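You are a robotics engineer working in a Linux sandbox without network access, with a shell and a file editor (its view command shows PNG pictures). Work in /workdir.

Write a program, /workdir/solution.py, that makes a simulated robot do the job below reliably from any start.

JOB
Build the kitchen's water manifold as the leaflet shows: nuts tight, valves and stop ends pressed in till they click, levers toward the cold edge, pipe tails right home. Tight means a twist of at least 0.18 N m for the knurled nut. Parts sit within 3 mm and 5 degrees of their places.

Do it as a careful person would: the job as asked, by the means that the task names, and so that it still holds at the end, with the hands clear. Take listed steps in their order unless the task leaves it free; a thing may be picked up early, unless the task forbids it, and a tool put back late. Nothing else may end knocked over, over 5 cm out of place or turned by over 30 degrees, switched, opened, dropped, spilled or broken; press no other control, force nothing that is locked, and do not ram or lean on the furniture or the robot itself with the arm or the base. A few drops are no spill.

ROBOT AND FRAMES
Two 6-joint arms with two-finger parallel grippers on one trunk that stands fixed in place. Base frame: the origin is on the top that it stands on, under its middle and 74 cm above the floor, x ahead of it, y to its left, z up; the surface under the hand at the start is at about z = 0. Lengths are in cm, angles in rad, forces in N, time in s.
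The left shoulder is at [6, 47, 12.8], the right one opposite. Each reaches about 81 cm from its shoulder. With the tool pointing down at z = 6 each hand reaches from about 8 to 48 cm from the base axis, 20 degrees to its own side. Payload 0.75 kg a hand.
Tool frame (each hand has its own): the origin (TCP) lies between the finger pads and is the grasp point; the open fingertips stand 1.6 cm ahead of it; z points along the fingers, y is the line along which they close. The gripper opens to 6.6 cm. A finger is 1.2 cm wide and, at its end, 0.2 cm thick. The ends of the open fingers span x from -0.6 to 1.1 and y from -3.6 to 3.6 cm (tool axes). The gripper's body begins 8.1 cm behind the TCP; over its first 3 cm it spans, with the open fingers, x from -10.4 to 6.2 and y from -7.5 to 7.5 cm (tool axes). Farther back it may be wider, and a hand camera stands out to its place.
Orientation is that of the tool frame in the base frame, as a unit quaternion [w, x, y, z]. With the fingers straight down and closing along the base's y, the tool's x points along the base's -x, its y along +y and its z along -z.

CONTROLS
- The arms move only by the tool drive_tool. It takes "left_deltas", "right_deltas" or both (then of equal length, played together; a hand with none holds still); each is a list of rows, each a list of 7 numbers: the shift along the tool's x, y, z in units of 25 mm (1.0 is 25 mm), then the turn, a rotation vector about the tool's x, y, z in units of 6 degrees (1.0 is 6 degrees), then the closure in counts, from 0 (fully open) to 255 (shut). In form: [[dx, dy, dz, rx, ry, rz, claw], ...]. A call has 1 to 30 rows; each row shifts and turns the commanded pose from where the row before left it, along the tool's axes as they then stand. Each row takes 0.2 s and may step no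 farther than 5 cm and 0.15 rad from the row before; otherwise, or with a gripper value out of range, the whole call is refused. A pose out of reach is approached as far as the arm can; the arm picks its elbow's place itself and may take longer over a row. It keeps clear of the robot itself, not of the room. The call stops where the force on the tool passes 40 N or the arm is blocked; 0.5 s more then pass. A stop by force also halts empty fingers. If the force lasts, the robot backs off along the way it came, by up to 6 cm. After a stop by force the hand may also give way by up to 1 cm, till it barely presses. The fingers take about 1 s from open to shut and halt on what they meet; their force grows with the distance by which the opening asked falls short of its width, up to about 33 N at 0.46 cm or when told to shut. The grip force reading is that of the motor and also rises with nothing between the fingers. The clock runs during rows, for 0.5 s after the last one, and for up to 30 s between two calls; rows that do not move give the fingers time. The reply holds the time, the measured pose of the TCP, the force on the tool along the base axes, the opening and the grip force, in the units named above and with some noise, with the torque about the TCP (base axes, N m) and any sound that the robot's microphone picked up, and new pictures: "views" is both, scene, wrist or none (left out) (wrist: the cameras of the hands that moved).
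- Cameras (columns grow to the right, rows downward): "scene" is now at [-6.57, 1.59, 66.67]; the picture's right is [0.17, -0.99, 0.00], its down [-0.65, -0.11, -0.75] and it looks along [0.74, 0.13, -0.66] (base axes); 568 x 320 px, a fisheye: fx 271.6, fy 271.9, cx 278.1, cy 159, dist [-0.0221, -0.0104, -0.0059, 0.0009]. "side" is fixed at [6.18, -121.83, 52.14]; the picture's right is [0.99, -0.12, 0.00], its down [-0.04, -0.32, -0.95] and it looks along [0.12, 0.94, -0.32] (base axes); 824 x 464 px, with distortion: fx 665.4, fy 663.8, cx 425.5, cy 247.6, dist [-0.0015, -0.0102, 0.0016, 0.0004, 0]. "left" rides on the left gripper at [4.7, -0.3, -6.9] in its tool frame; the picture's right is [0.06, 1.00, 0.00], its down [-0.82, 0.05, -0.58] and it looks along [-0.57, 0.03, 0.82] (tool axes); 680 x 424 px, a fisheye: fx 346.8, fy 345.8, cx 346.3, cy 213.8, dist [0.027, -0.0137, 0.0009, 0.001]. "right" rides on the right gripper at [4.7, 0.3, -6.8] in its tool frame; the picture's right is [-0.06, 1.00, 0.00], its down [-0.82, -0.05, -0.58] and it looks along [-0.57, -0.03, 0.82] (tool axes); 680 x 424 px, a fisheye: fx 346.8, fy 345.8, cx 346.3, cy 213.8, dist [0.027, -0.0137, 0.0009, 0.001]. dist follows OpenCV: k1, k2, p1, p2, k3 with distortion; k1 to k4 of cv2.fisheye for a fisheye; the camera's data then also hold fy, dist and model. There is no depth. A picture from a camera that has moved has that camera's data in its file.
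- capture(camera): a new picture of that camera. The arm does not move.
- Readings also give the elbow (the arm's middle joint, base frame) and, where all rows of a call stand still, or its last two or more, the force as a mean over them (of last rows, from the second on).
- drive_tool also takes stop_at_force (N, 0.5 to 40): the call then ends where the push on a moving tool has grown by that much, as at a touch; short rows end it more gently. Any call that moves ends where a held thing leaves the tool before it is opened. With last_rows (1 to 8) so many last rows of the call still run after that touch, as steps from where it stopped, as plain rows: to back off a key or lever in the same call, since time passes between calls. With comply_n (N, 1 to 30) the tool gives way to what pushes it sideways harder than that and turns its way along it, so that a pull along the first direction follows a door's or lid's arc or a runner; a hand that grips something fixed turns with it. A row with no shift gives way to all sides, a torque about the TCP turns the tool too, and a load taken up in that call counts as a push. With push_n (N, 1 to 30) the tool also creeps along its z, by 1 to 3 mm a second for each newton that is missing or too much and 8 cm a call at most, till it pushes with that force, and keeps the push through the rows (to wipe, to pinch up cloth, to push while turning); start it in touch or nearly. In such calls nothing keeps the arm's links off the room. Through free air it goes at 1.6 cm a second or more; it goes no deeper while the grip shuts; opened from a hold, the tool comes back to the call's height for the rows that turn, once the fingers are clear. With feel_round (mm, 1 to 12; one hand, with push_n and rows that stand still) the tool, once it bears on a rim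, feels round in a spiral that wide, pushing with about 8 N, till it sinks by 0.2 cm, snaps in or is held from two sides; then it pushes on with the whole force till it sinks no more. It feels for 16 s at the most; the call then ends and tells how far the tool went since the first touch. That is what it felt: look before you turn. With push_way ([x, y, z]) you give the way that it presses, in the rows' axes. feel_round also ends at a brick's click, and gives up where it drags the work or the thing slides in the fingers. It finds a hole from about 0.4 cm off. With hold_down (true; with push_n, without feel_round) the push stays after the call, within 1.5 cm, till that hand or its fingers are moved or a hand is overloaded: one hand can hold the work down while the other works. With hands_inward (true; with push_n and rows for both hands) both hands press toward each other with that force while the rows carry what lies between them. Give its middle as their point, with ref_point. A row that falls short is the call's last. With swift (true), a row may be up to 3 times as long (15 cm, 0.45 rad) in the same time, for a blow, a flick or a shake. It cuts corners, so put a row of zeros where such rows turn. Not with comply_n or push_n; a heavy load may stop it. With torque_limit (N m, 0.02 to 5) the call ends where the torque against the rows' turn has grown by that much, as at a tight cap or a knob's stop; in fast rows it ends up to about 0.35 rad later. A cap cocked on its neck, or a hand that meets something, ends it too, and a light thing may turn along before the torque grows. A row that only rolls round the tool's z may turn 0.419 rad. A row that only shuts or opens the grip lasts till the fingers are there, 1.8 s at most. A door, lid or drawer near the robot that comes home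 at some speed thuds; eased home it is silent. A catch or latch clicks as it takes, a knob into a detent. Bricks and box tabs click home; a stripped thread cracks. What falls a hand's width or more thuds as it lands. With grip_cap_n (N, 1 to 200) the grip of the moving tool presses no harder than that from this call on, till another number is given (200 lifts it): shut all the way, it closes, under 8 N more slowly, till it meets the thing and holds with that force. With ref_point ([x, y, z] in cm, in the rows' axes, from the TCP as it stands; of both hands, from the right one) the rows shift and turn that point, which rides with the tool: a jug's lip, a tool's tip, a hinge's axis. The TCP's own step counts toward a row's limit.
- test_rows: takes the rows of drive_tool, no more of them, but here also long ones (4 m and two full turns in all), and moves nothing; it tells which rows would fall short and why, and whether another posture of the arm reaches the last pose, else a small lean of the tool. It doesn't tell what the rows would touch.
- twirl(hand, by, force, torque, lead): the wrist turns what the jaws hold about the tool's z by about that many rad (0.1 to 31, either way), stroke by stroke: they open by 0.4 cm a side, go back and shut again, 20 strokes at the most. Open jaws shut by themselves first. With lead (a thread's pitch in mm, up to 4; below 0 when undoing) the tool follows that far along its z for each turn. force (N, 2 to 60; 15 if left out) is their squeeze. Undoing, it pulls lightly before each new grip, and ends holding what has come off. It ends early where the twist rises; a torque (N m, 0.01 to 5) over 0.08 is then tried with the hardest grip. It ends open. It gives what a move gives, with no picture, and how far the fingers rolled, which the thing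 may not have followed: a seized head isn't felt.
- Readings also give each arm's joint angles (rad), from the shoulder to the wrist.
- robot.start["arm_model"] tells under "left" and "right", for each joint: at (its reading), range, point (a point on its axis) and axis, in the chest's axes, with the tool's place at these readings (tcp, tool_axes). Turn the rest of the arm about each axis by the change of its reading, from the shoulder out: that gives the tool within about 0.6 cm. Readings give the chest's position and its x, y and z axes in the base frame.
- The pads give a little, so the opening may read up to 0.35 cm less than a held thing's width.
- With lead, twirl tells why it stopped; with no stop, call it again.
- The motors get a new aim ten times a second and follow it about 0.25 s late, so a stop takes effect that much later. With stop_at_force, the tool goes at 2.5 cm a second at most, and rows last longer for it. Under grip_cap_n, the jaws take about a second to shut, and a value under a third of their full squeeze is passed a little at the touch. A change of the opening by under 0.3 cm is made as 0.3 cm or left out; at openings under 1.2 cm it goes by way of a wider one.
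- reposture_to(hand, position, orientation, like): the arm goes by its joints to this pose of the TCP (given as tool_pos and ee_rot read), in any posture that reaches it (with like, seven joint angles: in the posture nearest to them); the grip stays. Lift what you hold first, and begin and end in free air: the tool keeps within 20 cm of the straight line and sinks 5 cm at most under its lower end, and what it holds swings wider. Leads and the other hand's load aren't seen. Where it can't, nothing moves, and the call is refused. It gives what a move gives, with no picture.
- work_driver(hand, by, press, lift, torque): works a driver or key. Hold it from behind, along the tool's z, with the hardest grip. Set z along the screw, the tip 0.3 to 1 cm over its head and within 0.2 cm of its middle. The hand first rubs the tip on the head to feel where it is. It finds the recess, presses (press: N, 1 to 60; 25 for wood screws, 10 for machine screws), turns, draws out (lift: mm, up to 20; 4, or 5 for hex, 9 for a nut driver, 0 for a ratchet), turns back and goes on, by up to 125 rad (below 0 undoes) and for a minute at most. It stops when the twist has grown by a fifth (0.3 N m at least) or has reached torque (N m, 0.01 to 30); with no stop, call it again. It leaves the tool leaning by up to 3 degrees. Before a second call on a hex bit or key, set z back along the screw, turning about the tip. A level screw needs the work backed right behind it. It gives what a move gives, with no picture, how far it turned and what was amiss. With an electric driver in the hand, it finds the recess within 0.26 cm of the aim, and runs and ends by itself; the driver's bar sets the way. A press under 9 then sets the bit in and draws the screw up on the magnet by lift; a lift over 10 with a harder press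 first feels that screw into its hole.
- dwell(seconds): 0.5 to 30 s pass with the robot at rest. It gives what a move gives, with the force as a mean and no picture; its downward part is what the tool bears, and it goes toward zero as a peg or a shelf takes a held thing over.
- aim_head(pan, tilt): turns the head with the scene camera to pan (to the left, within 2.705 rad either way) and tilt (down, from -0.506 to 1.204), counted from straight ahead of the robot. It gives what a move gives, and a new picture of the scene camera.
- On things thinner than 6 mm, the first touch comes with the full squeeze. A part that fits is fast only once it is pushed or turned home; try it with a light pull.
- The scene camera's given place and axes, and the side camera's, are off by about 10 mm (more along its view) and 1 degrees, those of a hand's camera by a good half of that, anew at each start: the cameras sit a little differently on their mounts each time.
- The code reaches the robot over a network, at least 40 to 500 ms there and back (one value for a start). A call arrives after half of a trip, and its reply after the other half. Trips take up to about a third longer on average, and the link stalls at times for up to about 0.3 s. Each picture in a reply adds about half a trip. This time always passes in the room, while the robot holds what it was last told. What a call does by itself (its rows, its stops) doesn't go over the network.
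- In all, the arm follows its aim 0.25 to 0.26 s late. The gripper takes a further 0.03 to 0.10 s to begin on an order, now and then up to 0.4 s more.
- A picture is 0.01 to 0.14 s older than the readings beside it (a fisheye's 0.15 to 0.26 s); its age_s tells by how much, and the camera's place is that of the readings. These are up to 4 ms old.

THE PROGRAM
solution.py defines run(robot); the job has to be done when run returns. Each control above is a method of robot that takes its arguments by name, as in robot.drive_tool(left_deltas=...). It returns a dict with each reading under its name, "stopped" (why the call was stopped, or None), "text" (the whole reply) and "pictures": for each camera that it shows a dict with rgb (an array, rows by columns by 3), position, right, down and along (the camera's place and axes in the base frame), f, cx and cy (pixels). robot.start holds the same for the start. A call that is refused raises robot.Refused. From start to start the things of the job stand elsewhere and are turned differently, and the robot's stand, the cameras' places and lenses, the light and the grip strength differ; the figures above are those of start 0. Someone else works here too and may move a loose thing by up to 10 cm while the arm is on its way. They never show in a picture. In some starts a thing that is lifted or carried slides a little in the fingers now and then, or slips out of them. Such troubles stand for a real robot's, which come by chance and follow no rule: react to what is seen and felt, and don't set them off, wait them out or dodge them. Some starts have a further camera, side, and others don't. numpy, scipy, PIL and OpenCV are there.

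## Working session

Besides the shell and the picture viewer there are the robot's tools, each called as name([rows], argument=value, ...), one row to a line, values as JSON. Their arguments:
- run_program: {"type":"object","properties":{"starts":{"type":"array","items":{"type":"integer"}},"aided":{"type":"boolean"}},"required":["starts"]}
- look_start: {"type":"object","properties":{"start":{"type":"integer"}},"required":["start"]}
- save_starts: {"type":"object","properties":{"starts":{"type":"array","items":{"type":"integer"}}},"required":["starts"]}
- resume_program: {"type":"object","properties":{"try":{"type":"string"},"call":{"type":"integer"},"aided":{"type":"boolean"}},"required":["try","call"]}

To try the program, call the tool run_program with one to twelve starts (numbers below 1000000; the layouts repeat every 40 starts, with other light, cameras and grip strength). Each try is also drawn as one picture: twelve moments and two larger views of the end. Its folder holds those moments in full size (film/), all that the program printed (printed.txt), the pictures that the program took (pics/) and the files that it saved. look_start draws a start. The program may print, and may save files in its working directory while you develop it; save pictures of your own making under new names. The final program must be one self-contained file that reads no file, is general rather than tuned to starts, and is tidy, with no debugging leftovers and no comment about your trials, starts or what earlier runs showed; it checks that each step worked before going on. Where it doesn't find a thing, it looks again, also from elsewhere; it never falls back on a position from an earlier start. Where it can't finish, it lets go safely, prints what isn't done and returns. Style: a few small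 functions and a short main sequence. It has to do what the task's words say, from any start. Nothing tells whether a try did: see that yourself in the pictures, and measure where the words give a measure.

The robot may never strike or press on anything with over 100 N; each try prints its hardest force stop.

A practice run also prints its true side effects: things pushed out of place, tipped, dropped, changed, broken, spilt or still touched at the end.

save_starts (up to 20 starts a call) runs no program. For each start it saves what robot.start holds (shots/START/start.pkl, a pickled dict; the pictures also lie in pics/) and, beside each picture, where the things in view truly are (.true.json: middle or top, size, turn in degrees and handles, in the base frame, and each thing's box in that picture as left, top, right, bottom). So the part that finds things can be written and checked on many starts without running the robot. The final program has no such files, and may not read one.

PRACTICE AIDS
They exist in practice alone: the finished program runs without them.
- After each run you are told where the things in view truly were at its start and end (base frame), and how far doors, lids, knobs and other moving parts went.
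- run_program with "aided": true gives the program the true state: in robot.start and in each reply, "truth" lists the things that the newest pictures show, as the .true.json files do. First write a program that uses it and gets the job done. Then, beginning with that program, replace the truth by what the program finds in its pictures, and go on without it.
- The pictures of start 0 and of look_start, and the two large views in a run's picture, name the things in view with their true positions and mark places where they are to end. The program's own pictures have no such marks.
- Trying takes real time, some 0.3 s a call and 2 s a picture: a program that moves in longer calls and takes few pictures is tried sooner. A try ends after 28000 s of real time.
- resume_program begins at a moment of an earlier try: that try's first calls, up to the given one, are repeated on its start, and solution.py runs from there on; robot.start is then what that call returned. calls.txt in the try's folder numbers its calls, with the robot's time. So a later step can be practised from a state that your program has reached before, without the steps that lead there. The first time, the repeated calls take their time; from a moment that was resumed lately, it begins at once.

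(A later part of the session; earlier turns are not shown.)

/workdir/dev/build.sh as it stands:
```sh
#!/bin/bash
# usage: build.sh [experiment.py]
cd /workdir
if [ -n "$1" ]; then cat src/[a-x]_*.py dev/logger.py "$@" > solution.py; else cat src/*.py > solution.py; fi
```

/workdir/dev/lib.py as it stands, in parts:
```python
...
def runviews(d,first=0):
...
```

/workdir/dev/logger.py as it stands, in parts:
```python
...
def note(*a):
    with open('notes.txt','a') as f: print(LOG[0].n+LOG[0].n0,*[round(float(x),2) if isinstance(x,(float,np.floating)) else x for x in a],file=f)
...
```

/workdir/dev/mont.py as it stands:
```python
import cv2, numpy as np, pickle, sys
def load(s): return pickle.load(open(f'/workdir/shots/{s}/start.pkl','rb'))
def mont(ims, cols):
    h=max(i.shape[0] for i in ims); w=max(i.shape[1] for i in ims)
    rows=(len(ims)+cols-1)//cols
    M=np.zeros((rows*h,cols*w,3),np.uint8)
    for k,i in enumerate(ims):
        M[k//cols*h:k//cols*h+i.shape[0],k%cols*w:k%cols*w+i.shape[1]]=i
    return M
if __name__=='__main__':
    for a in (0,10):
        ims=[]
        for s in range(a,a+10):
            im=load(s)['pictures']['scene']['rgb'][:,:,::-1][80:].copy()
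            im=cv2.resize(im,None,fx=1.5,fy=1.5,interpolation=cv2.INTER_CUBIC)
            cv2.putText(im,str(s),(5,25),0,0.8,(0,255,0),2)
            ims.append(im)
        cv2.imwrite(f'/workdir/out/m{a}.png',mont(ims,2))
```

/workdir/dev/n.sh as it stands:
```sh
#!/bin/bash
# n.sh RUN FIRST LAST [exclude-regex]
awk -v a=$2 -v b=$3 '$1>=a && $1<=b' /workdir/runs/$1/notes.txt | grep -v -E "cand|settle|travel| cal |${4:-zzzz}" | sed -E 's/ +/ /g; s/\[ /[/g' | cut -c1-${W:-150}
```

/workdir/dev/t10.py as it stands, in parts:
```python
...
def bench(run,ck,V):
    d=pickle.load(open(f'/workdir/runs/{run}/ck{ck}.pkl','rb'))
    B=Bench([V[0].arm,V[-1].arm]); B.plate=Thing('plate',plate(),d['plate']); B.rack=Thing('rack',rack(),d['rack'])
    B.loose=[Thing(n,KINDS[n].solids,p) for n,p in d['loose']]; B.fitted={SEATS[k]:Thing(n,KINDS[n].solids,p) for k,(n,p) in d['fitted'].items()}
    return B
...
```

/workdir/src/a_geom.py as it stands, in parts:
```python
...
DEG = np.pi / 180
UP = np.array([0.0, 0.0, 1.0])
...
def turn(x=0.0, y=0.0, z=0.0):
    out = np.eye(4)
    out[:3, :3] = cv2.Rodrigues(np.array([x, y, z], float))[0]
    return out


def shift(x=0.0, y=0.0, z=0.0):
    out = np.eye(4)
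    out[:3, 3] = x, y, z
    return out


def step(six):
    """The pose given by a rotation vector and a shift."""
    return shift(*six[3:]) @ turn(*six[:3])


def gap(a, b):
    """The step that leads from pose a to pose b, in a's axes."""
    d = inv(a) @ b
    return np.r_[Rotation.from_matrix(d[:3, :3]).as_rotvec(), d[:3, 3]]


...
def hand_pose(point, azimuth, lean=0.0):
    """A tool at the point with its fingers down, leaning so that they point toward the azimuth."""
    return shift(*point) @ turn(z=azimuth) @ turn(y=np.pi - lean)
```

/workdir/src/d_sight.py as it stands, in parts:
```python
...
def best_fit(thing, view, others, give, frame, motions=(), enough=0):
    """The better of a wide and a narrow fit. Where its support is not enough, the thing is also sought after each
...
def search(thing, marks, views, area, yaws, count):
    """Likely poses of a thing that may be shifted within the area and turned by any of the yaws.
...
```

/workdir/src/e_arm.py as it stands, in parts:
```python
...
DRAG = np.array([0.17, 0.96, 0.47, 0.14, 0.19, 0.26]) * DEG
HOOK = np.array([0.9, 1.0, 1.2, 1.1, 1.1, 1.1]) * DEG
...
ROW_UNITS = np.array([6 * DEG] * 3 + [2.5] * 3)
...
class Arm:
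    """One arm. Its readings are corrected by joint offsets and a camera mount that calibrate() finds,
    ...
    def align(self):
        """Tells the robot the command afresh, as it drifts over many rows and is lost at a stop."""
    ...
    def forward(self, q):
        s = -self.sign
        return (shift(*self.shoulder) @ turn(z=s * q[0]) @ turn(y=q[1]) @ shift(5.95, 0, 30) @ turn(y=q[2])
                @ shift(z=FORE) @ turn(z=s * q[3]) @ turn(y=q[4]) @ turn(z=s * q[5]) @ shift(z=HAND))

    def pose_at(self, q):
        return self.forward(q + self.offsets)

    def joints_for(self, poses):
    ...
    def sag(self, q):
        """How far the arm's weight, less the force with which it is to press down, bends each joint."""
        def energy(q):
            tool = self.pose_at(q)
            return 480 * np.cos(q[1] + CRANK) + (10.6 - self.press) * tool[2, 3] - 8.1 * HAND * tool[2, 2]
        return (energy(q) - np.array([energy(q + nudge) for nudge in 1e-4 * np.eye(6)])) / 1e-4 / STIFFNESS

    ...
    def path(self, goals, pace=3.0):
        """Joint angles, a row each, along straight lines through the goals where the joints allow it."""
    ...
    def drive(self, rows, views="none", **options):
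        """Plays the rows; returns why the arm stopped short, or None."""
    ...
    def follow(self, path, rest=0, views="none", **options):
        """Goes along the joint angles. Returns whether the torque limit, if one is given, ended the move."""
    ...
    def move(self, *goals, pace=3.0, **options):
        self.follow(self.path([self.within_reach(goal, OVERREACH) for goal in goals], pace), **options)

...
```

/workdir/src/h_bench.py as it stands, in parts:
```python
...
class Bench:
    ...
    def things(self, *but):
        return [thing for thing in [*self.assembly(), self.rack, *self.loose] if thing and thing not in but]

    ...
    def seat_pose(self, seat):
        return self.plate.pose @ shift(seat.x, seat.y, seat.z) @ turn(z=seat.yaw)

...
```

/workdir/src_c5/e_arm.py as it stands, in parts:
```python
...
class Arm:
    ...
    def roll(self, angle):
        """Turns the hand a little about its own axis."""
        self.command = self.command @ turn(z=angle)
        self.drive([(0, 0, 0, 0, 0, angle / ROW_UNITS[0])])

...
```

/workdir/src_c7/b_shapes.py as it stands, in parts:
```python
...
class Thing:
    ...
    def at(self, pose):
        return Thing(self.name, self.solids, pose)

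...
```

```bash
cd /workdir; cat dev/t21.py; cat dev/lib.py | head -70; grep -E "RESULT (clamp|nut)|plan (clamp|nut)" runs/028_start100/notes.txt | cut -c1-140
```

```text
from t10 import *
# t21.py RUN ck x y z n first last : crops round a point from the best views
run,ck=sys.argv[1],int(sys.argv[2]); p=np.array(list(map(float,sys.argv[3:6]))); n=int(sys.argv[6]); a,b=int(sys.argv[7]),int(sys.argv[8])
V,cal,log=runviews(run,0); V=[v for v in V if a<=v.call<=b]
ims=[]
for v in best_views(V,p,n):
    c=v.pixels(p); s=v.picture['f']/norm(p-v.pose[:3,3]); w=int(float(sys.argv[9])*s) if len(sys.argv)>9 else int(16*s)
    im=cv2.getRectSubPix(v.rgb[:,:,::-1].astype(np.uint8),(w,w),(float(c[0]),float(c[1]))); im=cv2.resize(im,(400,400),interpolation=cv2.INTER_CUBIC)
    cv2.putText(im,str(v.call),(5,20),0,.6,(0,255,0),2); ims.append(im)
save(ims,min(n,3))
import glob, pickle, sys, json
sys.path.insert(0,'/workdir/dev')
for _f in sorted(glob.glob('/workdir/src/[a-x]_*.py')): exec(compile(open(_f).read(),_f,'exec'))
from mont import mont, load
np.set_printoptions(precision=2, suppress=True, linewidth=200)
class Fake:
    def __init__(s,start): s.start=start
def loadrun(d):
    d=glob.glob(f'/workdir/runs/{d}*')[0] if not d.startswith('/') else d
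    log=pickle.load(open(d+'/log.pkl','rb'))
    files={c:sorted(glob.glob(d+f'/pics/*_{c}.png'),key=lambda f:int(f.split('/')[-1].split('_')[0])) for c in ('left','right','scene','side')}
    for n,kw,r in log:
        for c,p in r['pictures'].items(): p['file']=files[c].pop(0)
    return log
def mkview(arm,r):
    p=r['pictures'][arm.side]
    if 'rgb' not in p: p['rgb']=cv2.imread(p['file'])[:,:,::-1]
    arm.take(r); return View(arm)
def overlay(view,things,others=(),zoom=1,crop=None,reach=0.1,gamma=.75):
    im=(255*(view.rgb[:,:,::-1]/255)**gamma).astype(np.uint8); im=cv2.resize(im,None,fx=zoom,fy=zoom,interpolation=cv2.INTER_CUBIC); P=[]
    for t in things:
        e=Edges(view,t,[o for o in list(things)+list(others) if o is not t]); e.seek(t.pose,reach); uv=view.pixels(apply(t.pose,e.points)); P.append(uv)
        m=np.full(len(uv),9.); m[e.found]=e.misses(t.pose)
        for u,k in zip(uv,m): cv2.circle(im,(int((u[0]+.5)*zoom),int((u[1]+.5)*zoom)),1 if zoom>1.5 else 0,(0,255,0) if abs(k)<1.2 else (255,0,255),-1)
    if crop:
        c=(view.pixels(np.mean([apply(t.pose,np.vstack([s.corners for s in t.solids])).mean(0) for t in things],0))*zoom)
        im=cv2.getRectSubPix(im,crop,(float(c[0]),float(c[1])))
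    return im
def save(ims,cols,name='a'): cv2.imwrite(f'/workdir/out/{name}.png',mont(ims,cols))
def note(*a): print(*a)
def runviews(d,first=0):
    log=loadrun(d); st=log[0][2]; arms={s:Arm(Fake(st),s) for s in ('left','right')}
    cal=pickle.load(open(glob.glob(f'/workdir/runs/{d}*')[0]+'/cal.pkl','rb'))
    for s,a in arms.items(): a.offsets,a.mount=cal[s]
    V=[]
    for i,(n,kw,r) in enumerate(log):
        for s in r['pictures']:
            if s in arms and i>first and n!='capture': v=mkview(arms[s],r); v.call=i; V.append(v)
    return V,cal,log
def ortho(v,pose,xr,yr,res=.02,gamma=.7,grid=1):
    X=np.stack(np.meshgrid(np.arange(xr[0],xr[1],res),np.arange(yr[1],yr[0],-res),[0.]),-1)[:,:,0]
    o=cv2.remap(v.rgb,v.pixels(apply(pose,X)).astype(np.float32),None,cv2.INTER_CUBIC); o=(255*np.clip(o/255,0,1)**gamma).astype(np.uint8)[:,:,::-1].copy()
    for x in np.arange(np.ceil(xr[0]),xr[1],grid):
        u=int((x-xr[0])/res); cv2.putText(o,'%g'%x,(u-4,12),0,.35,(0,255,0))
        for y in np.arange(np.ceil(yr[0]),yr[1],grid): cv2.circle(o,(u,int((yr[1]-y)/res)),1,(0,255,0),-1)
    for y in np.arange(np.ceil(yr[0]),yr[1],grid): cv2.putText(o,'%g'%y,(0,int((yr[1]-y)/res)+3),0,.35,(0,255,0))
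    return o
U=np.array([DEG]*3+[1]*3)
209 plan clamp 0.42 left lean 7.24 [41.1   0.67  3.13] False
236 RESULT clamp 10.8 0 0.89 65 [-0.08  0.38 -0.08  0.07  0.   -0.06]
236 plan clamp 0.11 left lean 0.43 [19.76  4.3   3.05] False
268 RESULT clamp -10.8 0 0.89 58 [ 0.02  0.26 -0.26  0.14 -0.01 -0.11]
268 plan nut 0.21 left lean 5.94 [41.07  0.68  4.63] False
366 RESULT nut 10.8 0 0.88 51 [-0.02 -0.08 -0.03 -0.02 -0.01  0.1 ]
366 plan nut 0.02 left lean 0.51 [19.59  4.24  4.54] False
488 RESULT nut -10.8 0 0.59 46 [ 0.33  0.    0.09 -0.1  -0.14  0.37]
```

```bash
cd /workdir/dev; cat > t32.py <<'E'
from t10 import *
# t32.py RUN ck first last : clamp yaw in views
run,ck,a,b=sys.argv[1],int(sys.argv[2]),int(sys.argv[3]),int(sys.argv[4])
V,cal,log=runviews(run,0); B=bench(run,ck,V); V=[v for v in V if a<=v.call<=b]
for v in V:
    out=[]
    for seat,p in B.fitted.items():
        if seat.name=='clamp':
            s=best_fit(p.at(B.seat_pose(seat)),v,B.things(p),(0.02,0.02,0.1,0.5,0.5,0.3),B.seat_pose(seat),[turn(z=k*DEG) for k in(-8,-4,4,8)],1)
            if s.seen>25: out.append((seat.x,round(s.support,2),s.seen,round(gap(B.seat_pose(seat),s.pose)[2]/DEG,1)))
    if out: print(v.call,v.arm.side,out)
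E
cat t10.py | head -20; ls ../runs/028_start85/ck*; python3 t32.py 028_start85 495 360 600; ls ../runs/028_start100/ck*; python3 t32.py 028_start100 488 260 560
```

```text
from lib import *
import lib,time
rng=np.random.default_rng(0)
def bench(run,ck,V):
    d=pickle.load(open(f'/workdir/runs/{run}/ck{ck}.pkl','rb'))
    B=Bench([V[0].arm,V[-1].arm]); B.plate=Thing('plate',plate(),d['plate']); B.rack=Thing('rack',rack(),d['rack'])
    B.loose=[Thing(n,KINDS[n].solids,p) for n,p in d['loose']]; B.fitted={SEATS[k]:Thing(n,KINDS[n].solids,p) for k,(n,p) in d['fitted'].items()}
    return B
def test(B,v):
    p=apply(v.tool,(0,0,9)); 
    for part in sorted(B.loose,key=lambda t:norm(middle(t)-p))[:(5 if v.arm.side=='right' else 1)]:
        give=(0.02, 0.02, 0.2, 0.6, 0.6, 0.12); O=B.things(part)
        t0=time.time(); f=fit(part,[v],O,give); a=agreement(f,v,O); dt=time.time()-t0
        bad=[]
        for k in range(25):
            d=rng.uniform(.8,5); an=rng.uniform(0,6.28)
            g=fit(part.at(shift(d*np.cos(an),d*np.sin(an))@part.pose@turn(z=rng.normal()*.3)),[v],O,give)
            if norm(g.pose[:3,3]-f.pose[:3,3])>.25: bad.append((g.support,agreement(g,v,O),norm(g.pose[:3,3]-f.pose[:3,3])))
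        bad=np.array(bad); k=np.argsort(-bad[:,0]*bad[:,1])[:3]
        print(v.call,part.name,'%.2f %.2f %.2fs'%(f.support,a,dt),'bad',bad[k].round(2).tolist())
../runs/028_start85/ck1026.pkl
../runs/028_start85/ck1065.pkl
../runs/028_start85/ck1101.pkl
../runs/028_start85/ck1138.pkl
../runs/028_start85/ck1171.pkl
../runs/028_start85/ck1212.pkl
../runs/028_start85/ck1258.pkl
../runs/028_start85/ck143.pkl
../runs/028_start85/ck169.pkl
../runs/028_start85/ck179.pkl
../runs/028_start85/ck216.pkl
../runs/028_start85/ck255.pkl
../runs/028_start85/ck364.pkl
../runs/028_start85/ck495.pkl
../runs/028_start85/ck568.pkl
../runs/028_start85/ck58.pkl
../runs/028_start85/ck606.pkl
../runs/028_start85/ck644.pkl
../runs/028_start85/ck700.pkl
../runs/028_start85/ck769.pkl
../runs/028_start85/ck805.pkl
../runs/028_start85/ck862.pkl
../runs/028_start85/ck951.pkl
../runs/028_start85/ck97.pkl
../runs/028_start85/ck989.pkl
364 left [(-10.8, np.float64(0.9), 46, np.float64(-0.6)), (10.8, np.float64(0.9), 46, np.float64(-0.6))]
377 left [(10.8, np.float64(0.64), 48, np.float64(-0.3))]
379 left [(10.8, np.float64(0.69), 47, np.float64(-0.3))]
397 left [(10.8, np.float64(0.63), 44, np.float64(-0.3))]
399 left [(10.8, np.float64(0.66), 45, np.float64(-0.3))]
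495 left [(10.8, np.float64(0.84), 33, np.float64(-8.7))]
501 right [(10.8, np.float64(0.86), 38, np.float64(-8.6))]
509 right [(-10.8, np.float64(0.5), 55, np.float64(-0.4)), (10.8, np.float64(0.81), 49, np.float64(-8.2))]
511 right [(-10.8, np.float64(0.64), 64, np.float64(-0.2)), (10.8, np.float64(0.7), 39, np.float64(-8.0))]
533 right [(-10.8, np.float64(0.91), 48, np.float64(-0.2)), (10.8, np.float64(0.82), 46, np.float64(-7.8))]
548 right [(-10.8, np.float64(0.91), 48, np.float64(-0.2)), (10.8, np.float64(0.84), 46, np.float64(-7.9))]
568 right [(-10.8, np.float64(0.89), 49, np.float64(-0.2)), (10.8, np.float64(0.78), 46, np.float64(-7.9))]
583 left [(10.8, np.float64(0.78), 27, np.float64(-7.9))]
587 left [(-10.8, np.float64(0.64), 28, np.float64(-0.3))]
589 left [(-10.8, np.float64(0.87), 34, np.float64(0.0)), (10.8, np.float64(0.86), 44, np.float64(-8.0))]
../runs/028_start100/ck1014.pkl
../runs/028_start100/ck1051.pkl
../runs/028_start100/ck1085.pkl
../runs/028_start100/ck1121.pkl
../runs/028_start100/ck1155.pkl
../runs/028_start100/ck1189.pkl
../runs/028_start100/ck1224.pkl
../runs/028_start100/ck1258.pkl
../runs/028_start100/ck1292.pkl
../runs/028_start100/ck132.pkl
../runs/028_start100/ck166.pkl
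../runs/028_start100/ck209.pkl
../runs/028_start100/ck236.pkl
../runs/028_start100/ck268.pkl
../runs/028_start100/ck366.pkl
../runs/028_start100/ck488.pkl
../runs/028_start100/ck549.pkl
../runs/028_start100/ck561.pkl
../runs/028_start100/ck568.pkl
../runs/028_start100/ck60.pkl
../runs/028_start100/ck621.pkl
../runs/028_start100/ck684.pkl
../runs/028_start100/ck722.pkl
../runs/028_start100/ck758.pkl
../runs/028_start100/ck800.pkl
../runs/028_start100/ck838.pkl
../runs/028_start100/ck884.pkl
../runs/028_start100/ck95.pkl
../runs/028_start100/ck953.pkl
../runs/028_start100/ck990.pkl
268 left [(10.8, np.float64(0.86), 46, np.float64(-0.6)), (-10.8, np.float64(0.89), 48, np.float64(-1.2))]
282 left [(10.8, np.float64(0.66), 53, np.float64(-1.0)), (-10.8, np.float64(0.39), 28, np.float64(-0.7))]
284 left [(10.8, np.float64(0.71), 51, np.float64(-0.9))]
366 left [(10.8, np.float64(0.92), 70, np.float64(-8.8))]
378 left [(-10.8, np.float64(0.56), 47, np.float64(-0.3))]
380 left [(-10.8, np.float64(0.6), 72, np.float64(-0.3))]
398 left [(-10.8, np.float64(0.6), 48, np.float64(-0.3))]
400 left [(-10.8, np.float64(0.72), 67, np.float64(-0.3))]
488 left [(10.8, np.float64(0.83), 55, np.float64(-8.4)), (-10.8, np.float64(0.91), 51, np.float64(-0.4))]
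494 right [(10.8, np.float64(0.87), 33, np.float64(-7.7))]
501 right [(10.8, np.float64(0.91), 70, np.float64(-7.9))]
503 right [(10.8, np.float64(0.87), 92, np.float64(-7.6))]
520 right [(10.8, np.float64(0.88), 76, np.float64(-7.9))]
523 right [(10.8, np.float64(0.89), 57, np.float64(-8.1)), (-10.8, np.float64(0.56), 56, np.float64(1.7))]
528 left [(10.8, np.float64(0.85), 62, np.float64(-8.0)), (-10.8, np.float64(0.61), 31, np.float64(0.1))]
546 left [(10.8, np.float64(0.84), 53, np.float64(-8.0)), (-10.8, np.float64(0.77), 26, np.float64(0.8))]
549 left [(10.8, np.float64(0.88), 45, np.float64(-8.2)), (-10.8, np.float64(0.6), 67, np.float64(-0.1))]
554 right [(10.8, np.float64(0.8), 30, np.float64(-8.8))]
```

```bash
cd /workdir/dev; cat j.py; python3 j.py 028_start85 left 466 495; W=120 ./n.sh 028_start100 284 366 | grep -E "stroke|twists|pull|back|lower"
```

```text
import pickle,sys,numpy as np
np.set_printoptions(precision=2,suppress=True,linewidth=200)
run,side,a,b=sys.argv[1],sys.argv[2],int(sys.argv[3]),int(sys.argv[4])
L=pickle.load(open(f'/workdir/runs/{run}/log.pkl','rb'))
off=int(sys.argv[5]) if len(sys.argv)>5 else 0
for i in range(a,b+1):
    n,kw,r=L[i-off]
    rows=kw.get(side+'_deltas')
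    print(i,n[:5],len(rows) if rows else '-',rows[-1][-1] if rows else '', np.array(r[side+'_tool_pos']),np.delete(r[side+'_joint angles'],2),np.array(r[side+'_force']).round(0),np.array(r[side+'_wrist_torque']),r[side+'_opening'],(r['stopped'] or '')[:60])
466 drive 2 124 [33.24  1.08  6.58] [ 1.04  0.72  1.02 -0.02  1.42 -2.79] [-4.  8. -4.] [-0.3  -0.05 -0.02] 3.41 
467 drive 30 124 [33.24  1.01  6.78] [ 1.04  0.72  1.02 -0.02  1.43  1.11] [-1.  0. -1.] [-0.01 -0.05 -0.01] 3.41 
468 drive 13 124 [33.26  1.    6.8 ] [ 1.04  0.72  1.02 -0.01  1.43  2.79] [-2.  0.  1.] [0.13 0.17 0.01] 3.41 
469 drive 2 255 [33.35  1.    6.83] [ 1.04  0.72  1.01 -0.02  1.43  2.8 ] [-7. 13. -2.] [-0.37 -0.13 -0.04] 2.31 
470 drive 1 255 [33.36  1.    6.83] [ 1.04  0.72  1.01 -0.02  1.43  2.81] [-11.  16.  -1.] [-0.27 -0.21 -0.05] 2.31 
471 drive 30 255 [33.4   1.41  6.81] [ 1.04  0.72  1.   -0.02  1.45 -1.02] [-4. 10.  6.] [0.6  0.05 0.01] 2.31 
472 drive 14 255 [33.45  1.06  6.77] [ 1.04  0.72  1.   -0.02  1.44 -2.8 ] [-3.  8.  3.] [0.49 0.02 0.  ] 2.31 
473 drive 2 255 [33.45  1.06  6.78] [ 1.04  0.72  1.   -0.02  1.44 -2.8 ] [-7. 13. -9.] [-0.28 -0.18  0.  ] 2.31 
474 drive 2 124 [33.45  1.05  6.78] [ 1.04  0.72  1.   -0.02  1.44 -2.8 ] [-0.  1. -0.] [ 0.09 -0.03  0.01] 3.41 
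475 drive 1 124 [33.27  1.09  6.55] [ 1.04  0.72  1.01 -0.02  1.43 -2.8 ] [ 10. -16.   1.] [0.26 0.05 0.  ] 3.41 
476 drive 10 124 [33.37  1.02  6.87] [ 1.04  0.72  1.01 -0.01  1.43 -2.81] [ 2. -3. -5.] [-0.14 -0.21  0.02] 3.41 
477 drive 10 124 [33.01  1.23  6.68] [ 1.04  0.71  1.03 -0.02  1.42 -2.8 ] [-2.  4. -6.] [-0.25 -0.2   0.02] 3.41 
478 drive 10 124 [33.33  1.07  6.83] [ 1.04  0.71  1.02 -0.01  1.42 -2.8 ] [-3.  6. -5.] [-0.27 -0.17  0.02] 3.41 
479 drive 10 124 [33.04  1.23  6.24] [ 1.04  0.72  1.03 -0.02  1.42 -2.8 ] [ 3. -6. -2.] [0.23 0.02 0.04] 3.41 
480 drive 2 124 [32.99  1.23  6.18] [ 1.04  0.72  1.03 -0.02  1.42 -2.8 ] [ 6. -9.  3.] [ 0.32  0.09 -0.04] 3.41 
481 drive 30 124 [32.85  1.31  6.05] [ 1.04  0.72  1.04 -0.02  1.42  1.01] [-4.  5. -2.] [-0.2  -0.21 -0.05] 3.41 
482 drive 14 124 [32.89  1.21  5.97] [ 1.04  0.72  1.04 -0.02  1.41  2.79] [ 5. -7.  1.] [ 0.03 -0.07 -0.02] 3.41 
483 drive 2 255 [33.23  1.44  5.96] [ 1.04  0.72  1.04 -0.02  1.41  2.77] [ 6. -6. -0.] [ 0.23  0.06 -0.43] 2.49 
484 drive 1 255 [33.24  1.44  5.94] [ 1.04  0.71  1.05 -0.02  1.4   2.76] [  8. -12.  13.] [ 0.19  0.22 -0.3 ] 2.46 
485 drive 30 255 [33.47  1.4   5.91] [ 1.04  0.71  1.06 -0.02  1.39  1.86] [-1.  2.  2.] [-0.24 -0.17 -0.06] 2.4 stopped in row 9 (left hand): the torque grew by the amount 
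486 drive 1 255 [33.47  1.4   5.91] [ 1.04  0.71  1.06 -0.03  1.39  1.86] [-3.  6.  0.] [-0.23  0.03  0.06] 2.4 
487 drive 1 255 [33.47  1.4   5.91] [ 1.04  0.71  1.06 -0.03  1.39  1.84] [  7. -12.   4.] [0.33 0.16 0.18] 2.4 
488 drive 1 255 [33.47  1.39  5.91] [ 1.04  0.71  1.06 -0.02  1.39  1.82] [  6. -12.   5.] [0.33 0.13 0.27] 2.4 
489 drive 1 255 [33.47  1.39  5.91] [ 1.04  0.71  1.06 -0.02  1.39  1.8 ] [-3.  3. -0.] [-0.2  -0.22  0.42] 2.42 
490 drive 1 255 [33.48  1.39  5.91] [ 1.04  0.71  1.06 -0.02  1.39  1.78] [-2.  3. -1.] [-0.16 -0.15  0.5 ] 2.42 
491 repos -  [33.48  1.39  5.91] [ 1.04  0.71  1.06 -0.02  1.39  1.79] [-1.  1.  7.] [-0.02  0.02  0.17] 2.42 
492 drive 2 255 [33.48  1.39  5.91] [ 1.04  0.71  1.06 -0.02  1.39  1.79] [ 2. -2. -4.] [-0.05  0.02  0.22] 2.42 
493 drive 2 124 [33.46  1.38  5.91] [ 1.04  0.71  1.06 -0.02  1.39  1.79] [ 2. -1.  0.] [ 0.07 -0.03 -0.04] 3.41 
494 drive 3 124 [33.42  1.4   8.48] [ 1.04  0.69  1.01 -0.02  1.45  1.78] [-1.  1. -6.] [-0.18 -0.18  0.  ] 3.41 
495 drive 5 124 [33.44  1.33 15.  ] [ 1.04  0.68  0.8  -0.02  1.67  1.78] [-8. 14. -7.] [-0.25 -0.18  0.  ] 3.41 
288 lower 0.0 [0.01 -0.58 -0.13 0.06 0.09 1.09] [-0.7 0.5 2.2] 
289 lower 0.0 [-0.01 -0.22 -0.11 -0.12 0.04 0.73] [8.1 -8.6 12.6] 
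290 lower 8.0 [0.07 -0.07 -0.27 -0.12 0.05 0.74] [-5.5 7.7 6.2] 
291 lower 12.0 [0. -0.22 -0.37 -0.12 0.04 0.73] [-5.6 8.2 7.6] 
296 pull 0.01 [8.4 -11.8 -4.5]
297 pull 0.01 [6.6 -9.5 -6.7]
307 back [-0.31 0.11 -0.31 -0.14 -0.01 0.04]
311 stroke [-0.97 0.14 -0.65 -0.06 -0.28 -0.11] 0.06 2.35 False 5.61
319 back [-0.2 0.03 -0.14 -0.02 0.05 0.12]
323 stroke [-0.29 0.31 -0.4 -0.03 -0.32 0.02] 0.06 2.31 False 5.59
332 back [0.04 -0. -0.06 -0.1 -0.03 0.13]
336 stroke [0.21 0.5 -0.06 -0.01 -0.34 0.37] 0.05 2.31 False 5.6
342 back [0.62 -0.14 0.19 -0.24 -0.06 0.38]
345 stroke [0.88 -0.41 0.22 -0.08 0.3 0.55] -0.09 2.31 True 1.07
361 twists [0. 0. 0.08 0.14 0.24 0.25 0.23 0.25 0.32 0.26 0.28 0.27 0.28 0.28 0.28 0.27 0.28 0.28] 2.35
```

```bash
cd /workdir; awk '$1>=413 && $1<=482' runs/028_start85/notes.txt | grep -E "settle|back|stroke" | sed -E 's/ +/ /g; s/\[ /[/g' | cut -c1-150
```

```text
417 settle [0.14 0.25 -0.37] [0.23 -0.03 -0.81 0.23 0.55 0.04] [-0.01 1.12 0.29 -0.26 -0.24 0.45]
418 settle [-0.07 -0.14 0.35] [-0.18 -0.09 0.91 0.06 -0.77 0.15] [0.21 1.12 -0.52 -0.04 0.31 0.45]
419 settle [0.06 -0.13 0.44] [-0.06 0.2 0.39 0.06 -0.14 -0.14] [0.04 1.03 0.39 0.02 -0.46 0.6 ]
420 settle [-0.03 0.05 0.09] [-0.06 0.37 -0.41 0.11 0.38 -0.14] [-0.02 1.23 0.78 0.07 -0.6 0.46]
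423 back [0.11 0.12 0.12 -0.06 0.07 0.22]
427 stroke [-0.25 0.36 -0.09 -0.05 0.01 0.39] 0.05 2.31 False 5.6
430 settle [-0.05 0.07 -0.42] [-0.06 -0.09 -0.58 -0.06 0.66 -0.25] [-0.02 1.23 0.78 0.07 -0.6 0.46]
431 settle [-0.03 0.17 -0.09] [0.05 -0.03 -0.13 0.06 -0.37 -0.08] [-0.02 1.23 0.19 0.07 0.07 0.46]
432 settle [-0.01 -0.09 0.05] [-0.06 -0.09 0.28 0.06 -0.14 -0.08] [0.03 1.2 0.07 0.13 -0.3 0.38]
435 back [-0.15 0.18 -0.05 0.16 0.09 -0.11]
439 stroke [-0.33 0.14 -0.26 0.14 0.02 0.04] 0.09 2.31 False 5.59
443 back [-0.52 0.63 -0.23 0.27 0.02 0.03]
447 stroke [-0.92 -0.13 -0.55 0.27 -0.01 0.17] 0.04 2.31 False 5.6
450 settle [0.09 0.02 -0.41] [0.17 -0.43 -0.01 -0.06 0.26 0.15] [0.03 1.2 0.07 0.13 -0.3 0.38]
451 settle [-0.09 -0.13 0.05] [-0.06 -0.2 0.39 -0.17 -0.25 0.26] [0.2 0.76 0.07 0.07 -0.04 0.38]
452 settle [-0.06 0.15 -0.31] [0.05 -0.09 -0.41 -0.06 0.15 0.04] [0.14 0.56 0.46 -0.1 -0.29 0.65]
453 settle [-0.06 -0.19 0.18] [-0.23 -0.03 0.39 0.23 -0.02 -0.02] [0.19 0.47 0.05 -0.16 -0.14 0.68]
457 back [-0.17 -0.4 -0.11 -0.2 0.05 -0.26]
461 stroke [-0.38 -0.33 -0.32 -0.28 -0.16 -0.13] 0.07 2.31 False 5.59
464 settle [-0.09 0.25 0.11] [0.05 0.6 -0.81 -0.06 0.15 -0.14] [-0.04 0.44 0.44 0.06 -0.17 0.66]
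465 settle [0. -0.06 0.04] [-0.06 -0.09 0.27 0.06 -0.02 -0.36] [0.01 0.44 -0.38 0. -0.02 0.66]
468 back [0.16 0.37 -0.04 0.22 0.02 -0.38]
472 stroke [0.43 0.24 0.09 0.29 -0.07 -0.35] -0.01 2.31 False 5.6
475 settle [0.1 -0.1 0.12] [0.05 -0.43 0.96 0.11 -0.65 0.04] [0.01 0.44 -0.38 0. -0.02 0.66]
476 settle [0.2 -0.17 0.45] [0.17 -0.03 0.91 -0.06 -0.42 0.32] [0.01 0. -0.38 0.12 -0.02 0.66]
477 settle [-0.17 0.04 0.25] [-0.18 0.48 -0.41 0.06 0.03 0.04] [0.18 -0.03 0.53 0.06 -0.44 0.98]
478 settle [0.16 -0.12 0.41] [0.23 0.2 0.39 -0.29 -0.02 -0.14] [0. 0.45 0.12 0.11 -0.41 1.02]
482 back [-0.09 -0.31 0.29 -0.05 0.34 0.46]
```

```bash
cd /workdir; for s in 81 82 83 84 85 86 88 90 97 100 105 114; do echo -n "$s: "; grep -E "back|stroke|twists|RESULT nut|plan nut|MISHAP.*nut" runs/028_start$s/notes.txt | python3 -c "
import sys,re
for l in sys.stdin:
    if 'plan' in l: print('\n  lean',l.split()[6],end=' | ')
    elif 'back' in l: v=re.search(r'\[(.*)\]',l)[1].split(); print(v[5],end='>')
    elif 'stroke' in l: v=re.search(r'\[(.*)\]',l)[1].split(); w=l.split(']')[1].split(); print(v[5]+('('+w[3]+')' if w[2]=='True' else ''),end=' ')
    elif 'twists' in l: v=re.search(r'\[(.*)\]',l)[1].split(); print('T%d:%s'%(len(v)-2,max(map(float,v))),end=' ')
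    elif 'MISHAP' in l: print('MISHAP',end=' ')
    else: print('R',re.search(r'\[(.*)\]',l)[1].split()[5],end=' ')
print()" | cut -c1-330; done
```

```text
81: 
  lean 0.81 | -0.1>0.02 -0.07>0.07 -0.09>0.04 -0.06>0.09 0.01>0.11 0.06>0.23(4.64) -0.31>-0.32(0.04) T16:0.36 R 0.41 
  lean 0.49 | 0.16>0.31 -0.1>0.05 0.01>0.2 0.05>0.19 0.08>0.24 -0.07>0.05(4.59) -0.03>-0.01(0.05) T4:0.37 R 0.26 
82: 
  lean 0.85 | -0.18>-0.13 -0.29>-0.17 -0.05>-0.01 -0.01>0.07 0.02>0.16 0.16>0.21(4.56) -0.38>-0.38(0.1) T12:0.38 R 0.61 MISHAP 
  lean 0.56 | -0.06>-0.06(0.03) T16:0.4 R 0.32 
  lean 0.55 | -0.22>-0.02 -0.06>0.24 0.04>0.17 0.17>0.33 0.1>0.26 0.04>0.12(3.8) 0.01>0.01(0.06) T8:0.38 R 0.29 
83: 
  lean 0.2 | -0.03>0.02 -0.03>0.05 -0.04>0.11 0.07>0.22 -0.05>0.1 -0.>0.17(4.42) -0.16>-0.16(0.05) T5:0.36 R 0.36 
  lean 0.0 | 
  lean 0.36 | -0.48>-0.34 -0.25>-0.15 -0.3>-0.18 -0.38>-0.29 -0.14>-0.07 -0.22>-0.16(4.57) -0.29>-0.29(0.17) T16:0.35 R 0.35 
84: 
  lean 0.41 | 0.07>0.11 0.08>0.16 -0.44>-0.38 -0.19>-0.16 -0.65>-0.57 -0.51>-0.46(4.5) -0.22>-0.24(0.03) T6:0.37 R 0.24 
  lean 0.48 | -0.13>-0.06 -0.07>-0.01 -0.35>-0.3 0.21>0.23 -0.09>-0.04 -0.06>-0.02 -0.04>0. 0.01>0.03 0.03>0.08 0.1>0.1 -0.08>-0.06 -0.02>0.04 0.05>0.12 0.14>0.19 -0.26>-0.14 -0.07>0.03 0.01>0.05 0.06>0.09 0.11>0.13 0.11>0.17 -0.25>-0.16 -0.2>-0.17 -0.23>-0.18 -0.>0.02(0.35) T16:0.28 -0.01>0.07(0.09) T10:0.4 R 0.13 
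85: 
  lean 0.45 | -0.15>-0. -0.12>0.04 -0.04>0.06 0.01>0.14 0.06>0.26 -0.15>-0.04(5.58) -0.13>-0.14(0.17) T12:0.41 R 0.21 
  lean 0.5 | 0.22>0.39 -0.11>0.04 0.03>0.17 -0.26>-0.13 -0.38>-0.35 0.46>0.52(0.94) T5:0.51 R 0.05 
86: 
  lean 0.64 | -0.14>-0.04 -0.09>0.02 -0.07>0.05 -0.05>0.06 0.05>0.17 -0.21>-0.14(4.65) -0.25>-0.28(0.12) T12:0.37 R 0.24 
  lean 0.48 | 0.02>0.19 -0.02>0.08 0.06>0.26 -0.01>0.17 -0.03>0.08 0.04>0.21 0.1>0.15(1.36) T9:0.36 R 0.07 
88: 
  lean 0.32 | 0.02>0.24 0.19>0.4 0.04>0.24 0.04>0.25 0.17>0.36 -0.35>-0.25(4.35) -0.13>-0.13(0.05) T10:0.43 R 0.2 
  lean 0.19 | 0.3>0.45 -0.06>0.03 0.16>0.33 0.42>0.43(3.35) -0.07>0.08 -0.11>-0.04 0.06>0.07(2.85) -0.03>-0.05(0.08) T16:0.33 R -0.04 
90: 
  lean 0.35 | 0.03>0.23 0.04>0.21 0.>0.15 0.14>0.32 0.02>0.24 0.>0.15(4.23) -0.26>-0.26(0.06) T8:0.37 R 0.39 
  lean 0.0 | 
  lean 0.09 | -0.02>0.09 -0.06>0.09 -0.03>0.11 -0.09>0.08 0.07>0.3 -0.12>-0.01(4.19) 0.03>0.06(0.03) T16:0.34 R 0.12 
97: 
  lean 0.89 | -0.34>-0.27 -0.12>-0.02 -0.08>0.03 -0.1>0.02 -0.1>0.04 -0.13>0.03 -0.12>-0.09(3.12) -0.21>-0.18(0.19) T10:0.36 R 0.53 
  lean 0.0 | 
  lean 0.46 | -0.36>-0.26 -0.42>-0.31 -0.33>-0.24 -0.16>-0.05 -0.07>0.02 0.04>0.06(4.7) -0.04>-0.03(0.03) T16:0.35 R 0.18 
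100: 
  lean 5.94 | 0.04>-0.11 0.12>0.02 0.13>0.37 0.38>0.55(1.07) T16:0.32 R 0.1 
  lean 0.51 | -0.19>-0.02 -0.01>0.06 0.07>0.15 -0.2>-0.11 -0.11>-0.02 0.01>0.12(4.3) -0.13>-0.12(0.05) T4:0.39 R 0.37 
105: 
  lean 0.57 | 0.04>0.11 0.17>0.25 0.08>0.1 0.11>0.19 0.03>0.11 0.16>0.27(4.42) -0.01>-0.02(0.04) T4:0.38 R 0.24 
  lean 0.58 | -0.1>-0.02 -0.14>-0.03 -0.15>-0.04 -0.16>-0.06 -0.19>-0.06 -0.18>-0.1(4.13) -0.24>-0.2(0.17) MISHAP 
  lean 0.79 | -0.2>-0.19(0.02) MISHAP 
  lean 1.22 | 0.13>0.15(0.03) T4:0.44 R -0.1 
114: 
  lean 6.26 | 0.22>0.36(4.9) -0.79>MISHAP 
  lean 6.23 | MISHAP 
  lean 2.39 | 
  lean 10.09 | MISHAP MISHAP MISHAP MISHAP MISHAP MISHAP 
```

```bash
cd /workdir/dev; cat > t33.py <<'E'
import re,glob,sys,numpy as np
np.set_printoptions(precision=2,suppress=True,linewidth=200)
S=[]
for f in glob.glob('/workdir/runs/%s*/notes.txt'%sys.argv[1]):
    cur=[];last=-9
    for l in open(f):
        if ' settle ' in l:
            n=int(l.split()[0]); v=[np.array(x.split(),float) for x in re.findall(r'\[(.*?)\]',l)]
            if n!=last+1 and cur: S.append(cur); cur=[]
            cur.append(v); last=n
    S.append(cur)
print(len(S),np.bincount([len(s) for s in S]))
for i in range(4):
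    a=[s[i] for s in S if len(s)>i]
    m=np.array([x[0] for x in a]); e=np.array([x[1] for x in a])
    print(i,len(a),'lat',np.percentile(np.hypot(m[:,0],m[:,1]),[25,50,75,90]),'z',np.percentile(m[:,2],[10,25,50,75,90]),'e sd',1.48*np.median(abs(e-np.median(e,0)),0))
ideal=lambda x:x[1]+x[2]
for i,j in (0,1),(1,2),(2,3),(1,3):
    A=np.array([ideal(s[i]) for s in S if len(s)>j]); B=np.array([ideal(s[j]) for s in S if len(s)>j])
    print(i,j,'sd diff',np.std(A-B,0),'sd',np.std(A,0),np.std(B,0),'corr',np.array([np.corrcoef(A[:,k],B[:,k])[0,1] for k in range(6)]))
E
python3 t33.py 028
```

```text
694 [  0 302  82 158 152]
0 694 lat [0.06 0.1  0.15 0.2 ] z [-0.16 -0.05  0.07  0.24  0.48] e sd [0.15 0.34 0.29 0.18 0.3  0.24]
1 392 lat [0.09 0.13 0.18 0.24] z [-0.26 -0.02  0.09  0.27  0.53] e sd [0.15 0.24 0.3  0.21 0.25 0.25]
2 310 lat [0.06 0.09 0.13 0.17] z [-0.19 -0.08 -0.    0.08  0.24] e sd [0.1  0.21 0.31 0.2  0.27 0.21]
3 152 lat [0.05 0.09 0.14 0.19] z [-0.16 -0.07  0.01  0.09  0.21] e sd [0.13 0.22 0.36 0.19 0.3  0.24]
0 1 sd diff [0.16 0.4  0.57 0.22 0.41 0.27] sd [0.14 0.39 0.47 0.17 0.34 0.24] [0.11 0.4  0.37 0.16 0.28 0.22] corr [0.26 0.49 0.1  0.17 0.16 0.32]
1 2 sd diff [0.12 0.25 0.4  0.2  0.29 0.22] sd [0.11 0.41 0.39 0.17 0.29 0.21] [0.11 0.47 0.38 0.16 0.28 0.22] corr [0.39 0.85 0.47 0.23 0.47 0.47]
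2 3 sd diff [0.12 0.28 0.5  0.19 0.34 0.21] sd [0.11 0.5  0.41 0.15 0.3  0.21] [0.11 0.52 0.4  0.16 0.29 0.22] corr [0.37 0.85 0.26 0.28 0.33 0.51]
1 3 sd diff [0.13 0.34 0.56 0.2  0.39 0.21] sd [0.12 0.43 0.44 0.17 0.31 0.2 ] [0.11 0.52 0.4  0.16 0.29 0.22] corr [0.31 0.75 0.13 0.27 0.17 0.52]
```

```bash
cd /workdir/dev; cat >> t33.py <<'E'
D=np.array([ideal(s[i+1])-ideal(s[i]) for s in S for i in range(1,len(s)-1)])
print(np.corrcoef(D.T))
# regression of the change of error on the change of trim
X=np.array([s[i+1][2]-s[i][2] for s in S for i in range(1,len(s)-1)]); Y=np.array([s[i+1][1]-s[i][1] for s in S for i in range(1,len(s)-1)])
print(np.linalg.lstsq(X,Y,rcond=None)[0].T)
for k in range(6): print(k,np.histogram([s[i][1][k] for s in S for i in range(1,len(s))],np.arange(-1.1,1.11,.1))[0])
E
python3 t33.py 028 | tail -18
```

```text
[[ 1.   -0.01 -0.01 -0.55 -0.03  0.53]
 [-0.01  1.   -0.69 -0.    0.59  0.03]
 [-0.01 -0.69  1.   -0.03 -0.87 -0.03]
 [-0.55 -0.   -0.03  1.    0.07 -0.53]
 [-0.03  0.59 -0.87  0.07  1.   -0.02]
 [ 0.53  0.03 -0.03 -0.53 -0.02  1.  ]]
[[-1.27  0.    0.02  0.09  0.06 -0.03]
 [ 0.01 -1.01  0.06  0.04 -0.13 -0.05]
 [ 0.05  0.13 -1.24  0.13  0.07  0.11]
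 [ 0.03 -0.01 -0.03 -1.52 -0.06 -0.04]
 [ 0.   -0.03 -0.04 -0.1  -1.42 -0.04]
 [ 0.01 -0.04  0.02  0.13  0.05 -1.35]]
0 [  0   0   0   0   0   0   5  11  40 156 250 222 121  41   7   1   0   0   0   0   0   0]
1 [  2   0   2   9   6  16  28  32  72  97 166 154  94  73  38  23  20  13   4   0   2   0]
2 [  6   5   8   4  11  25  22  44  41  78  66  95 123  85  68  54  32  23  15   8  10   4]
3 [  0   0   0   0   0   5  17  36  78 131 159 159 131  77  41  13   5   0   2   0   0   0]
4 [  0   2   8   6  18  20  41  63  93  98 145 115  70  67  49  13  24  12   2   0   2   3]
5 [  0   0   2   1   5   8  28  47  89 104 131 148 138  87  32  19  10   4   1   0   0   0]
```

```bash
cd /workdir/dev; sed -n '477,479p' ../runs/028_start85/calls.txt | cut -c1-700; cat > t34.py <<'E'
from lib import *
import re
def P(r,side):
    w,x,y,z=r[side+'_ee_rot']; return shift(*r[side+'_tool_pos'])@turn(*Rotation.from_quat([x,y,z,w]).as_rotvec())
out=[]
for d in sorted(glob.glob('/workdir/runs/028*')):
    L=pickle.load(open(d+'/log.pkl','rb')); ns=[int(l.split()[0]) for l in open(d+'/notes.txt') if ' settle ' in l]; s=set(ns)
    for n in ns:
        if n-1 in s and n-2 in s:
            name,kw,r=L[n]; side='left' if 'left_deltas' in kw else 'right'; rows=np.array(kw[side+'_deltas'])[:,:6]
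            out.append((rows,gap(P(L[n-1][2],side),P(r,side)),P(r,side)))
pickle.dump(out,open('/workdir/out/hooks.pkl','wb'))
def total(rows):
    T=np.eye(4)
    for r in rows: T=T@step(np.roll(r,3)*ROW_UNITS)
    return gap(np.eye(4),T)
E=np.array([g-total(r) for r,g,_ in out])/U
print(len(E),'sd',E.std(0),'mad',1.48*np.median(abs(E),0),'mean',E.mean(0))
for q in (.001,.005,.01,.02,.025,1/127,.05,.1):
    R=np.array([total(np.round(r/q)*q)-total(r) for r,g,_ in out])/U
    print(q,[round(np.corrcoef(R[:,k],E[:,k])[0,1],2) for k in range(6)],R.std(0))
np.set_printoptions(precision=3); print(out[5][0],E[5])
E
python3 t34.py
```

```text
477 1136.7 s drive_tool
478 1139.2 s drive_tool
479 1141.9 s drive_tool
462 sd [0.19 0.23 0.17 0.08 0.08 0.18] mad [0.17 0.19 0.17 0.07 0.07 0.11] mean [ 0.    0.   -0.    0.01  0.   -0.  ]
0.001 [np.float64(0.01), np.float64(-0.04), np.float64(-0.06), np.float64(0.06), np.float64(-0.01), np.float64(-0.01)] [0.01 0.01 0.   0.   0.   0.  ]
0.005 [np.float64(0.07), np.float64(0.03), np.float64(0.07), np.float64(-0.01), np.float64(-0.02), np.float64(-0.01)] [0.04 0.04 0.03 0.02 0.01 0.01]
0.01 [np.float64(0.05), np.float64(-0.02), np.float64(-0.02), np.float64(-0.04), np.float64(0.04), np.float64(0.04)] [0.08 0.08 0.07 0.03 0.03 0.03]
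0.02 [np.float64(-0.04), np.float64(0.0), np.float64(0.04), np.float64(0.07), np.float64(0.04), np.float64(-0.01)] [0.15 0.16 0.14 0.06 0.07 0.06]
0.025 [np.float64(0.03), np.float64(0.04), np.float64(0.06), np.float64(0.02), np.float64(0.03), np.float64(0.05)] [0.2  0.17 0.17 0.08 0.07 0.08]
0.007874015748031496 [np.float64(-0.02), np.float64(-0.03), np.float64(0.01), np.float64(-0.05), np.float64(-0.02), np.float64(-0.09)] [0.06 0.06 0.06 0.02 0.02 0.02]
0.05 [np.float64(-0.01), np.float64(0.04), np.float64(0.03), np.float64(-0.07), np.float64(-0.06), np.float64(0.02)] [0.46 0.44 0.3  0.16 0.18 0.15]
0.1 [np.float64(0.05), np.float64(-0.05), np.float64(-0.01), np.float64(0.0), np.float64(0.02), np.float64(-0.06)] [0.81 1.01 0.73 0.3  0.37 0.19]
[[ 0.288 -0.425  1.04   0.316  0.458  0.178]
 [ 0.018 -0.229  0.256  0.103  0.065  0.135]
 [ 0.    -0.     0.     0.     0.    -0.   ]
 [-0.107  0.173 -0.447 -0.107 -0.213 -0.107]
 [-0.08   0.165 -0.422 -0.1   -0.195 -0.104]
 [-0.004  0.082 -0.1   -0.034 -0.033 -0.048]
 [-0.005  0.066 -0.074 -0.03  -0.018 -0.039]
 [-0.005  0.067 -0.073 -0.03  -0.018 -0.04 ]
 [-0.005  0.067 -0.073 -0.031 -0.018 -0.04 ]
 [-0.005  0.067 -0.073 -0.031 -0.018 -0.04 ]] [ 0.176  0.117 -0.469  0.059  0.049  0.052]
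```

```bash
cd /workdir; cat > dev/x1.py <<'E'
def main(robot):
    arm=Arm(robot,'left'); goal=hand_pose((30,5,14),-0.9); q=arm.joints_for(goal)
    away=q-arm.joints_for(shift(*UP)@goal); hook=HOOK*np.array([1,-1,-1,1,1,1])
    arm.move(goal)
    def posture(q,lead):
        arm.aim,arm.lead=q,lead; arm.command=arm.forward(q+DRAG*lead-arm.sag(q)); arm.known=True; arm.align()
    def a(): arm.follow(arm.path([arm.pose_at(q+hook)],1.5)+[q+s*hook for s in np.linspace(1,0,8)])
    def a2(): arm.align(); a()
    def b(): posture(q+hook,np.sign(hook)); posture(q,-np.sign(hook))
    def c(): posture(q+hook,np.sign(hook)); posture(q+hook*.7,-np.sign(hook)); arm.follow([q+s*hook for s in np.linspace(.7,0,4)[1:]])
    def d(): posture(q+hook,np.sign(hook)); posture(q+hook*.3,-np.sign(hook)); posture(q,-np.sign(hook))
    def e(): posture(q+hook,np.sign(hook)); arm.drive(np.zeros((30,6))); arm.follow([q+s*hook for s in np.linspace(1,0,8)])
    def f(): posture(q+hook,np.sign(hook)); arm.follow([q+s*hook for s in np.linspace(1,0,8)])
    for fn in a,a2,b,c,d,e,f:
        arm.align(); R=[]; t=arm.reply['time']
        for _ in range(12): fn(); R.append(gap(goal,arm.pose)/U)
        R=np.array(R); print(fn.__name__,'%.1fs'%((arm.reply['time']-t)/12),'mean',R.mean(0),'sd',R.std(0),'sd diff',np.diff(R,axis=0).std(0))
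        note(fn.__name__,'\n',R)
E
dev/build.sh dev/x1.py
```

```text
(no output)
```

run_program(starts=[0])

```text
start 0: the program ran to its end; ended at 327 s after 201 calls; force stops 0; side effects: none; picture: runs/029_start0/film.png
truly, at the start (base frame, cm): manifold wall plate middle [31.2, 7.5, 2.7], turned -86.0 degrees; hot manifold middle [27.5, 40.2, 3.4], turned -90.0 degrees; cold manifold middle [20.2, 38.4, 3.4], turned 79.0 degrees; pipe tail middle [26.5, -27.9, 4.3], turned -180.0 degrees; pipe tail middle [26.5, -33.3, 4.3], turned -180.0 degrees; pipe tail middle [32.9, -11.7, 4.3], turned -180.0 degrees; pipe tail middle [32.9, -17.1, 4.3], turned -180.0 degrees; pipe tail middle [32.9, -22.5, 4.3], turned -180.0 degrees; pipe tail middle [32.9, -27.9, 4.3], turned -180.0 degrees; bridge clamp middle [39.1, 46.0, 1.1], turned -179.0 degrees; bridge clamp middle [39.5, 54.9, 1.1], turned -96.0 degrees; red stem valve middle [19.5, -11.7, 4.2], turned -90.0 degrees; red stem valve middle [19.5, -17.1, 4.2], turned -90.0 degrees; red stem valve middle [19.5, -22.5, 4.2], turned -90.0 degrees; stop end middle [20.1, -27.9, 2.7], turned -180.0 degrees; blue stem valve middle [19.9, -38.4, 1.1], turned 49.0 degrees
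truly, at the end (base frame, cm): manifold wall plate middle [31.2, 7.5, 2.7], turned -86.0 degrees; hot manifold middle [27.5, 40.2, 3.4], turned -90.0 degrees; cold manifold middle [20.2, 38.4, 3.4], turned 79.0 degrees; pipe tail middle [26.5, -27.9, 4.3], turned -180.0 degrees; pipe tail middle [26.5, -33.3, 4.3], turned -180.0 degrees; pipe tail middle [32.9, -11.7, 4.3], turned -180.0 degrees; pipe tail middle [32.9, -17.1, 4.3], turned -180.0 degrees; pipe tail middle [32.9, -22.5, 4.3], turned -180.0 degrees; pipe tail middle [32.9, -27.9, 4.3], turned -180.0 degrees; bridge clamp middle [39.1, 46.0, 1.1], turned -179.0 degrees; bridge clamp middle [39.5, 54.9, 1.1], turned -96.0 degrees; red stem valve middle [19.5, -11.7, 4.2], turned -90.0 degrees; red stem valve middle [19.5, -17.1, 4.2], turned -90.0 degrees; red stem valve middle [19.5, -22.5, 4.2], turned -90.0 degrees; stop end middle [20.1, -27.9, 2.7], turned -180.0 degrees; blue stem valve middle [19.9, -38.4, 1.1], turned 49.0 degrees
a 2.6s mean [ 0.25 -0.46 -0.01  0.14 -0.07 -0.33] sd [0.13 0.11 0.1  0.08 0.05 0.07] sd diff [0.16 0.17 0.07 0.06 0.08 0.11]
a2 3.5s mean [ 0.17 -0.48  0.1   0.03  0.   -0.34] sd [0.08 0.13 0.13 0.05 0.06 0.08] sd diff [0.1  0.22 0.18 0.08 0.09 0.12]
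b 1.8s mean [ 0.18 -0.6   0.1  -0.03 -0.05 -0.45] sd [0.16 0.08 0.07 0.02 0.02 0.02] sd diff [0.24 0.07 0.08 0.02 0.02 0.03]
c 3.0s mean [ 0.1  -0.44  0.12 -0.03 -0.03 -0.31] sd [0.1  0.08 0.13 0.05 0.06 0.07] sd diff [0.16 0.12 0.09 0.07 0.1  0.09]
d 2.6s mean [ 0.04 -0.59  0.05  0.   -0.03 -0.37] sd [0.09 0.07 0.04 0.03 0.02 0.02] sd diff [0.11 0.08 0.08 0.04 0.04 0.02]
e 9.8s mean [ 0.04 -0.58  0.06  0.03 -0.01 -0.35] sd [0.1  0.11 0.14 0.06 0.04 0.05] sd diff [0.15 0.16 0.16 0.09 0.07 0.09]
f 3.1s mean [ 0.13 -0.46  0.06  0.04 -0.02 -0.33] sd [0.08 0.12 0.15 0.06 0.05 0.09] sd diff [0.13 0.15 0.24 0.08 0.08 0.11]
calls 201 cpu 1
```

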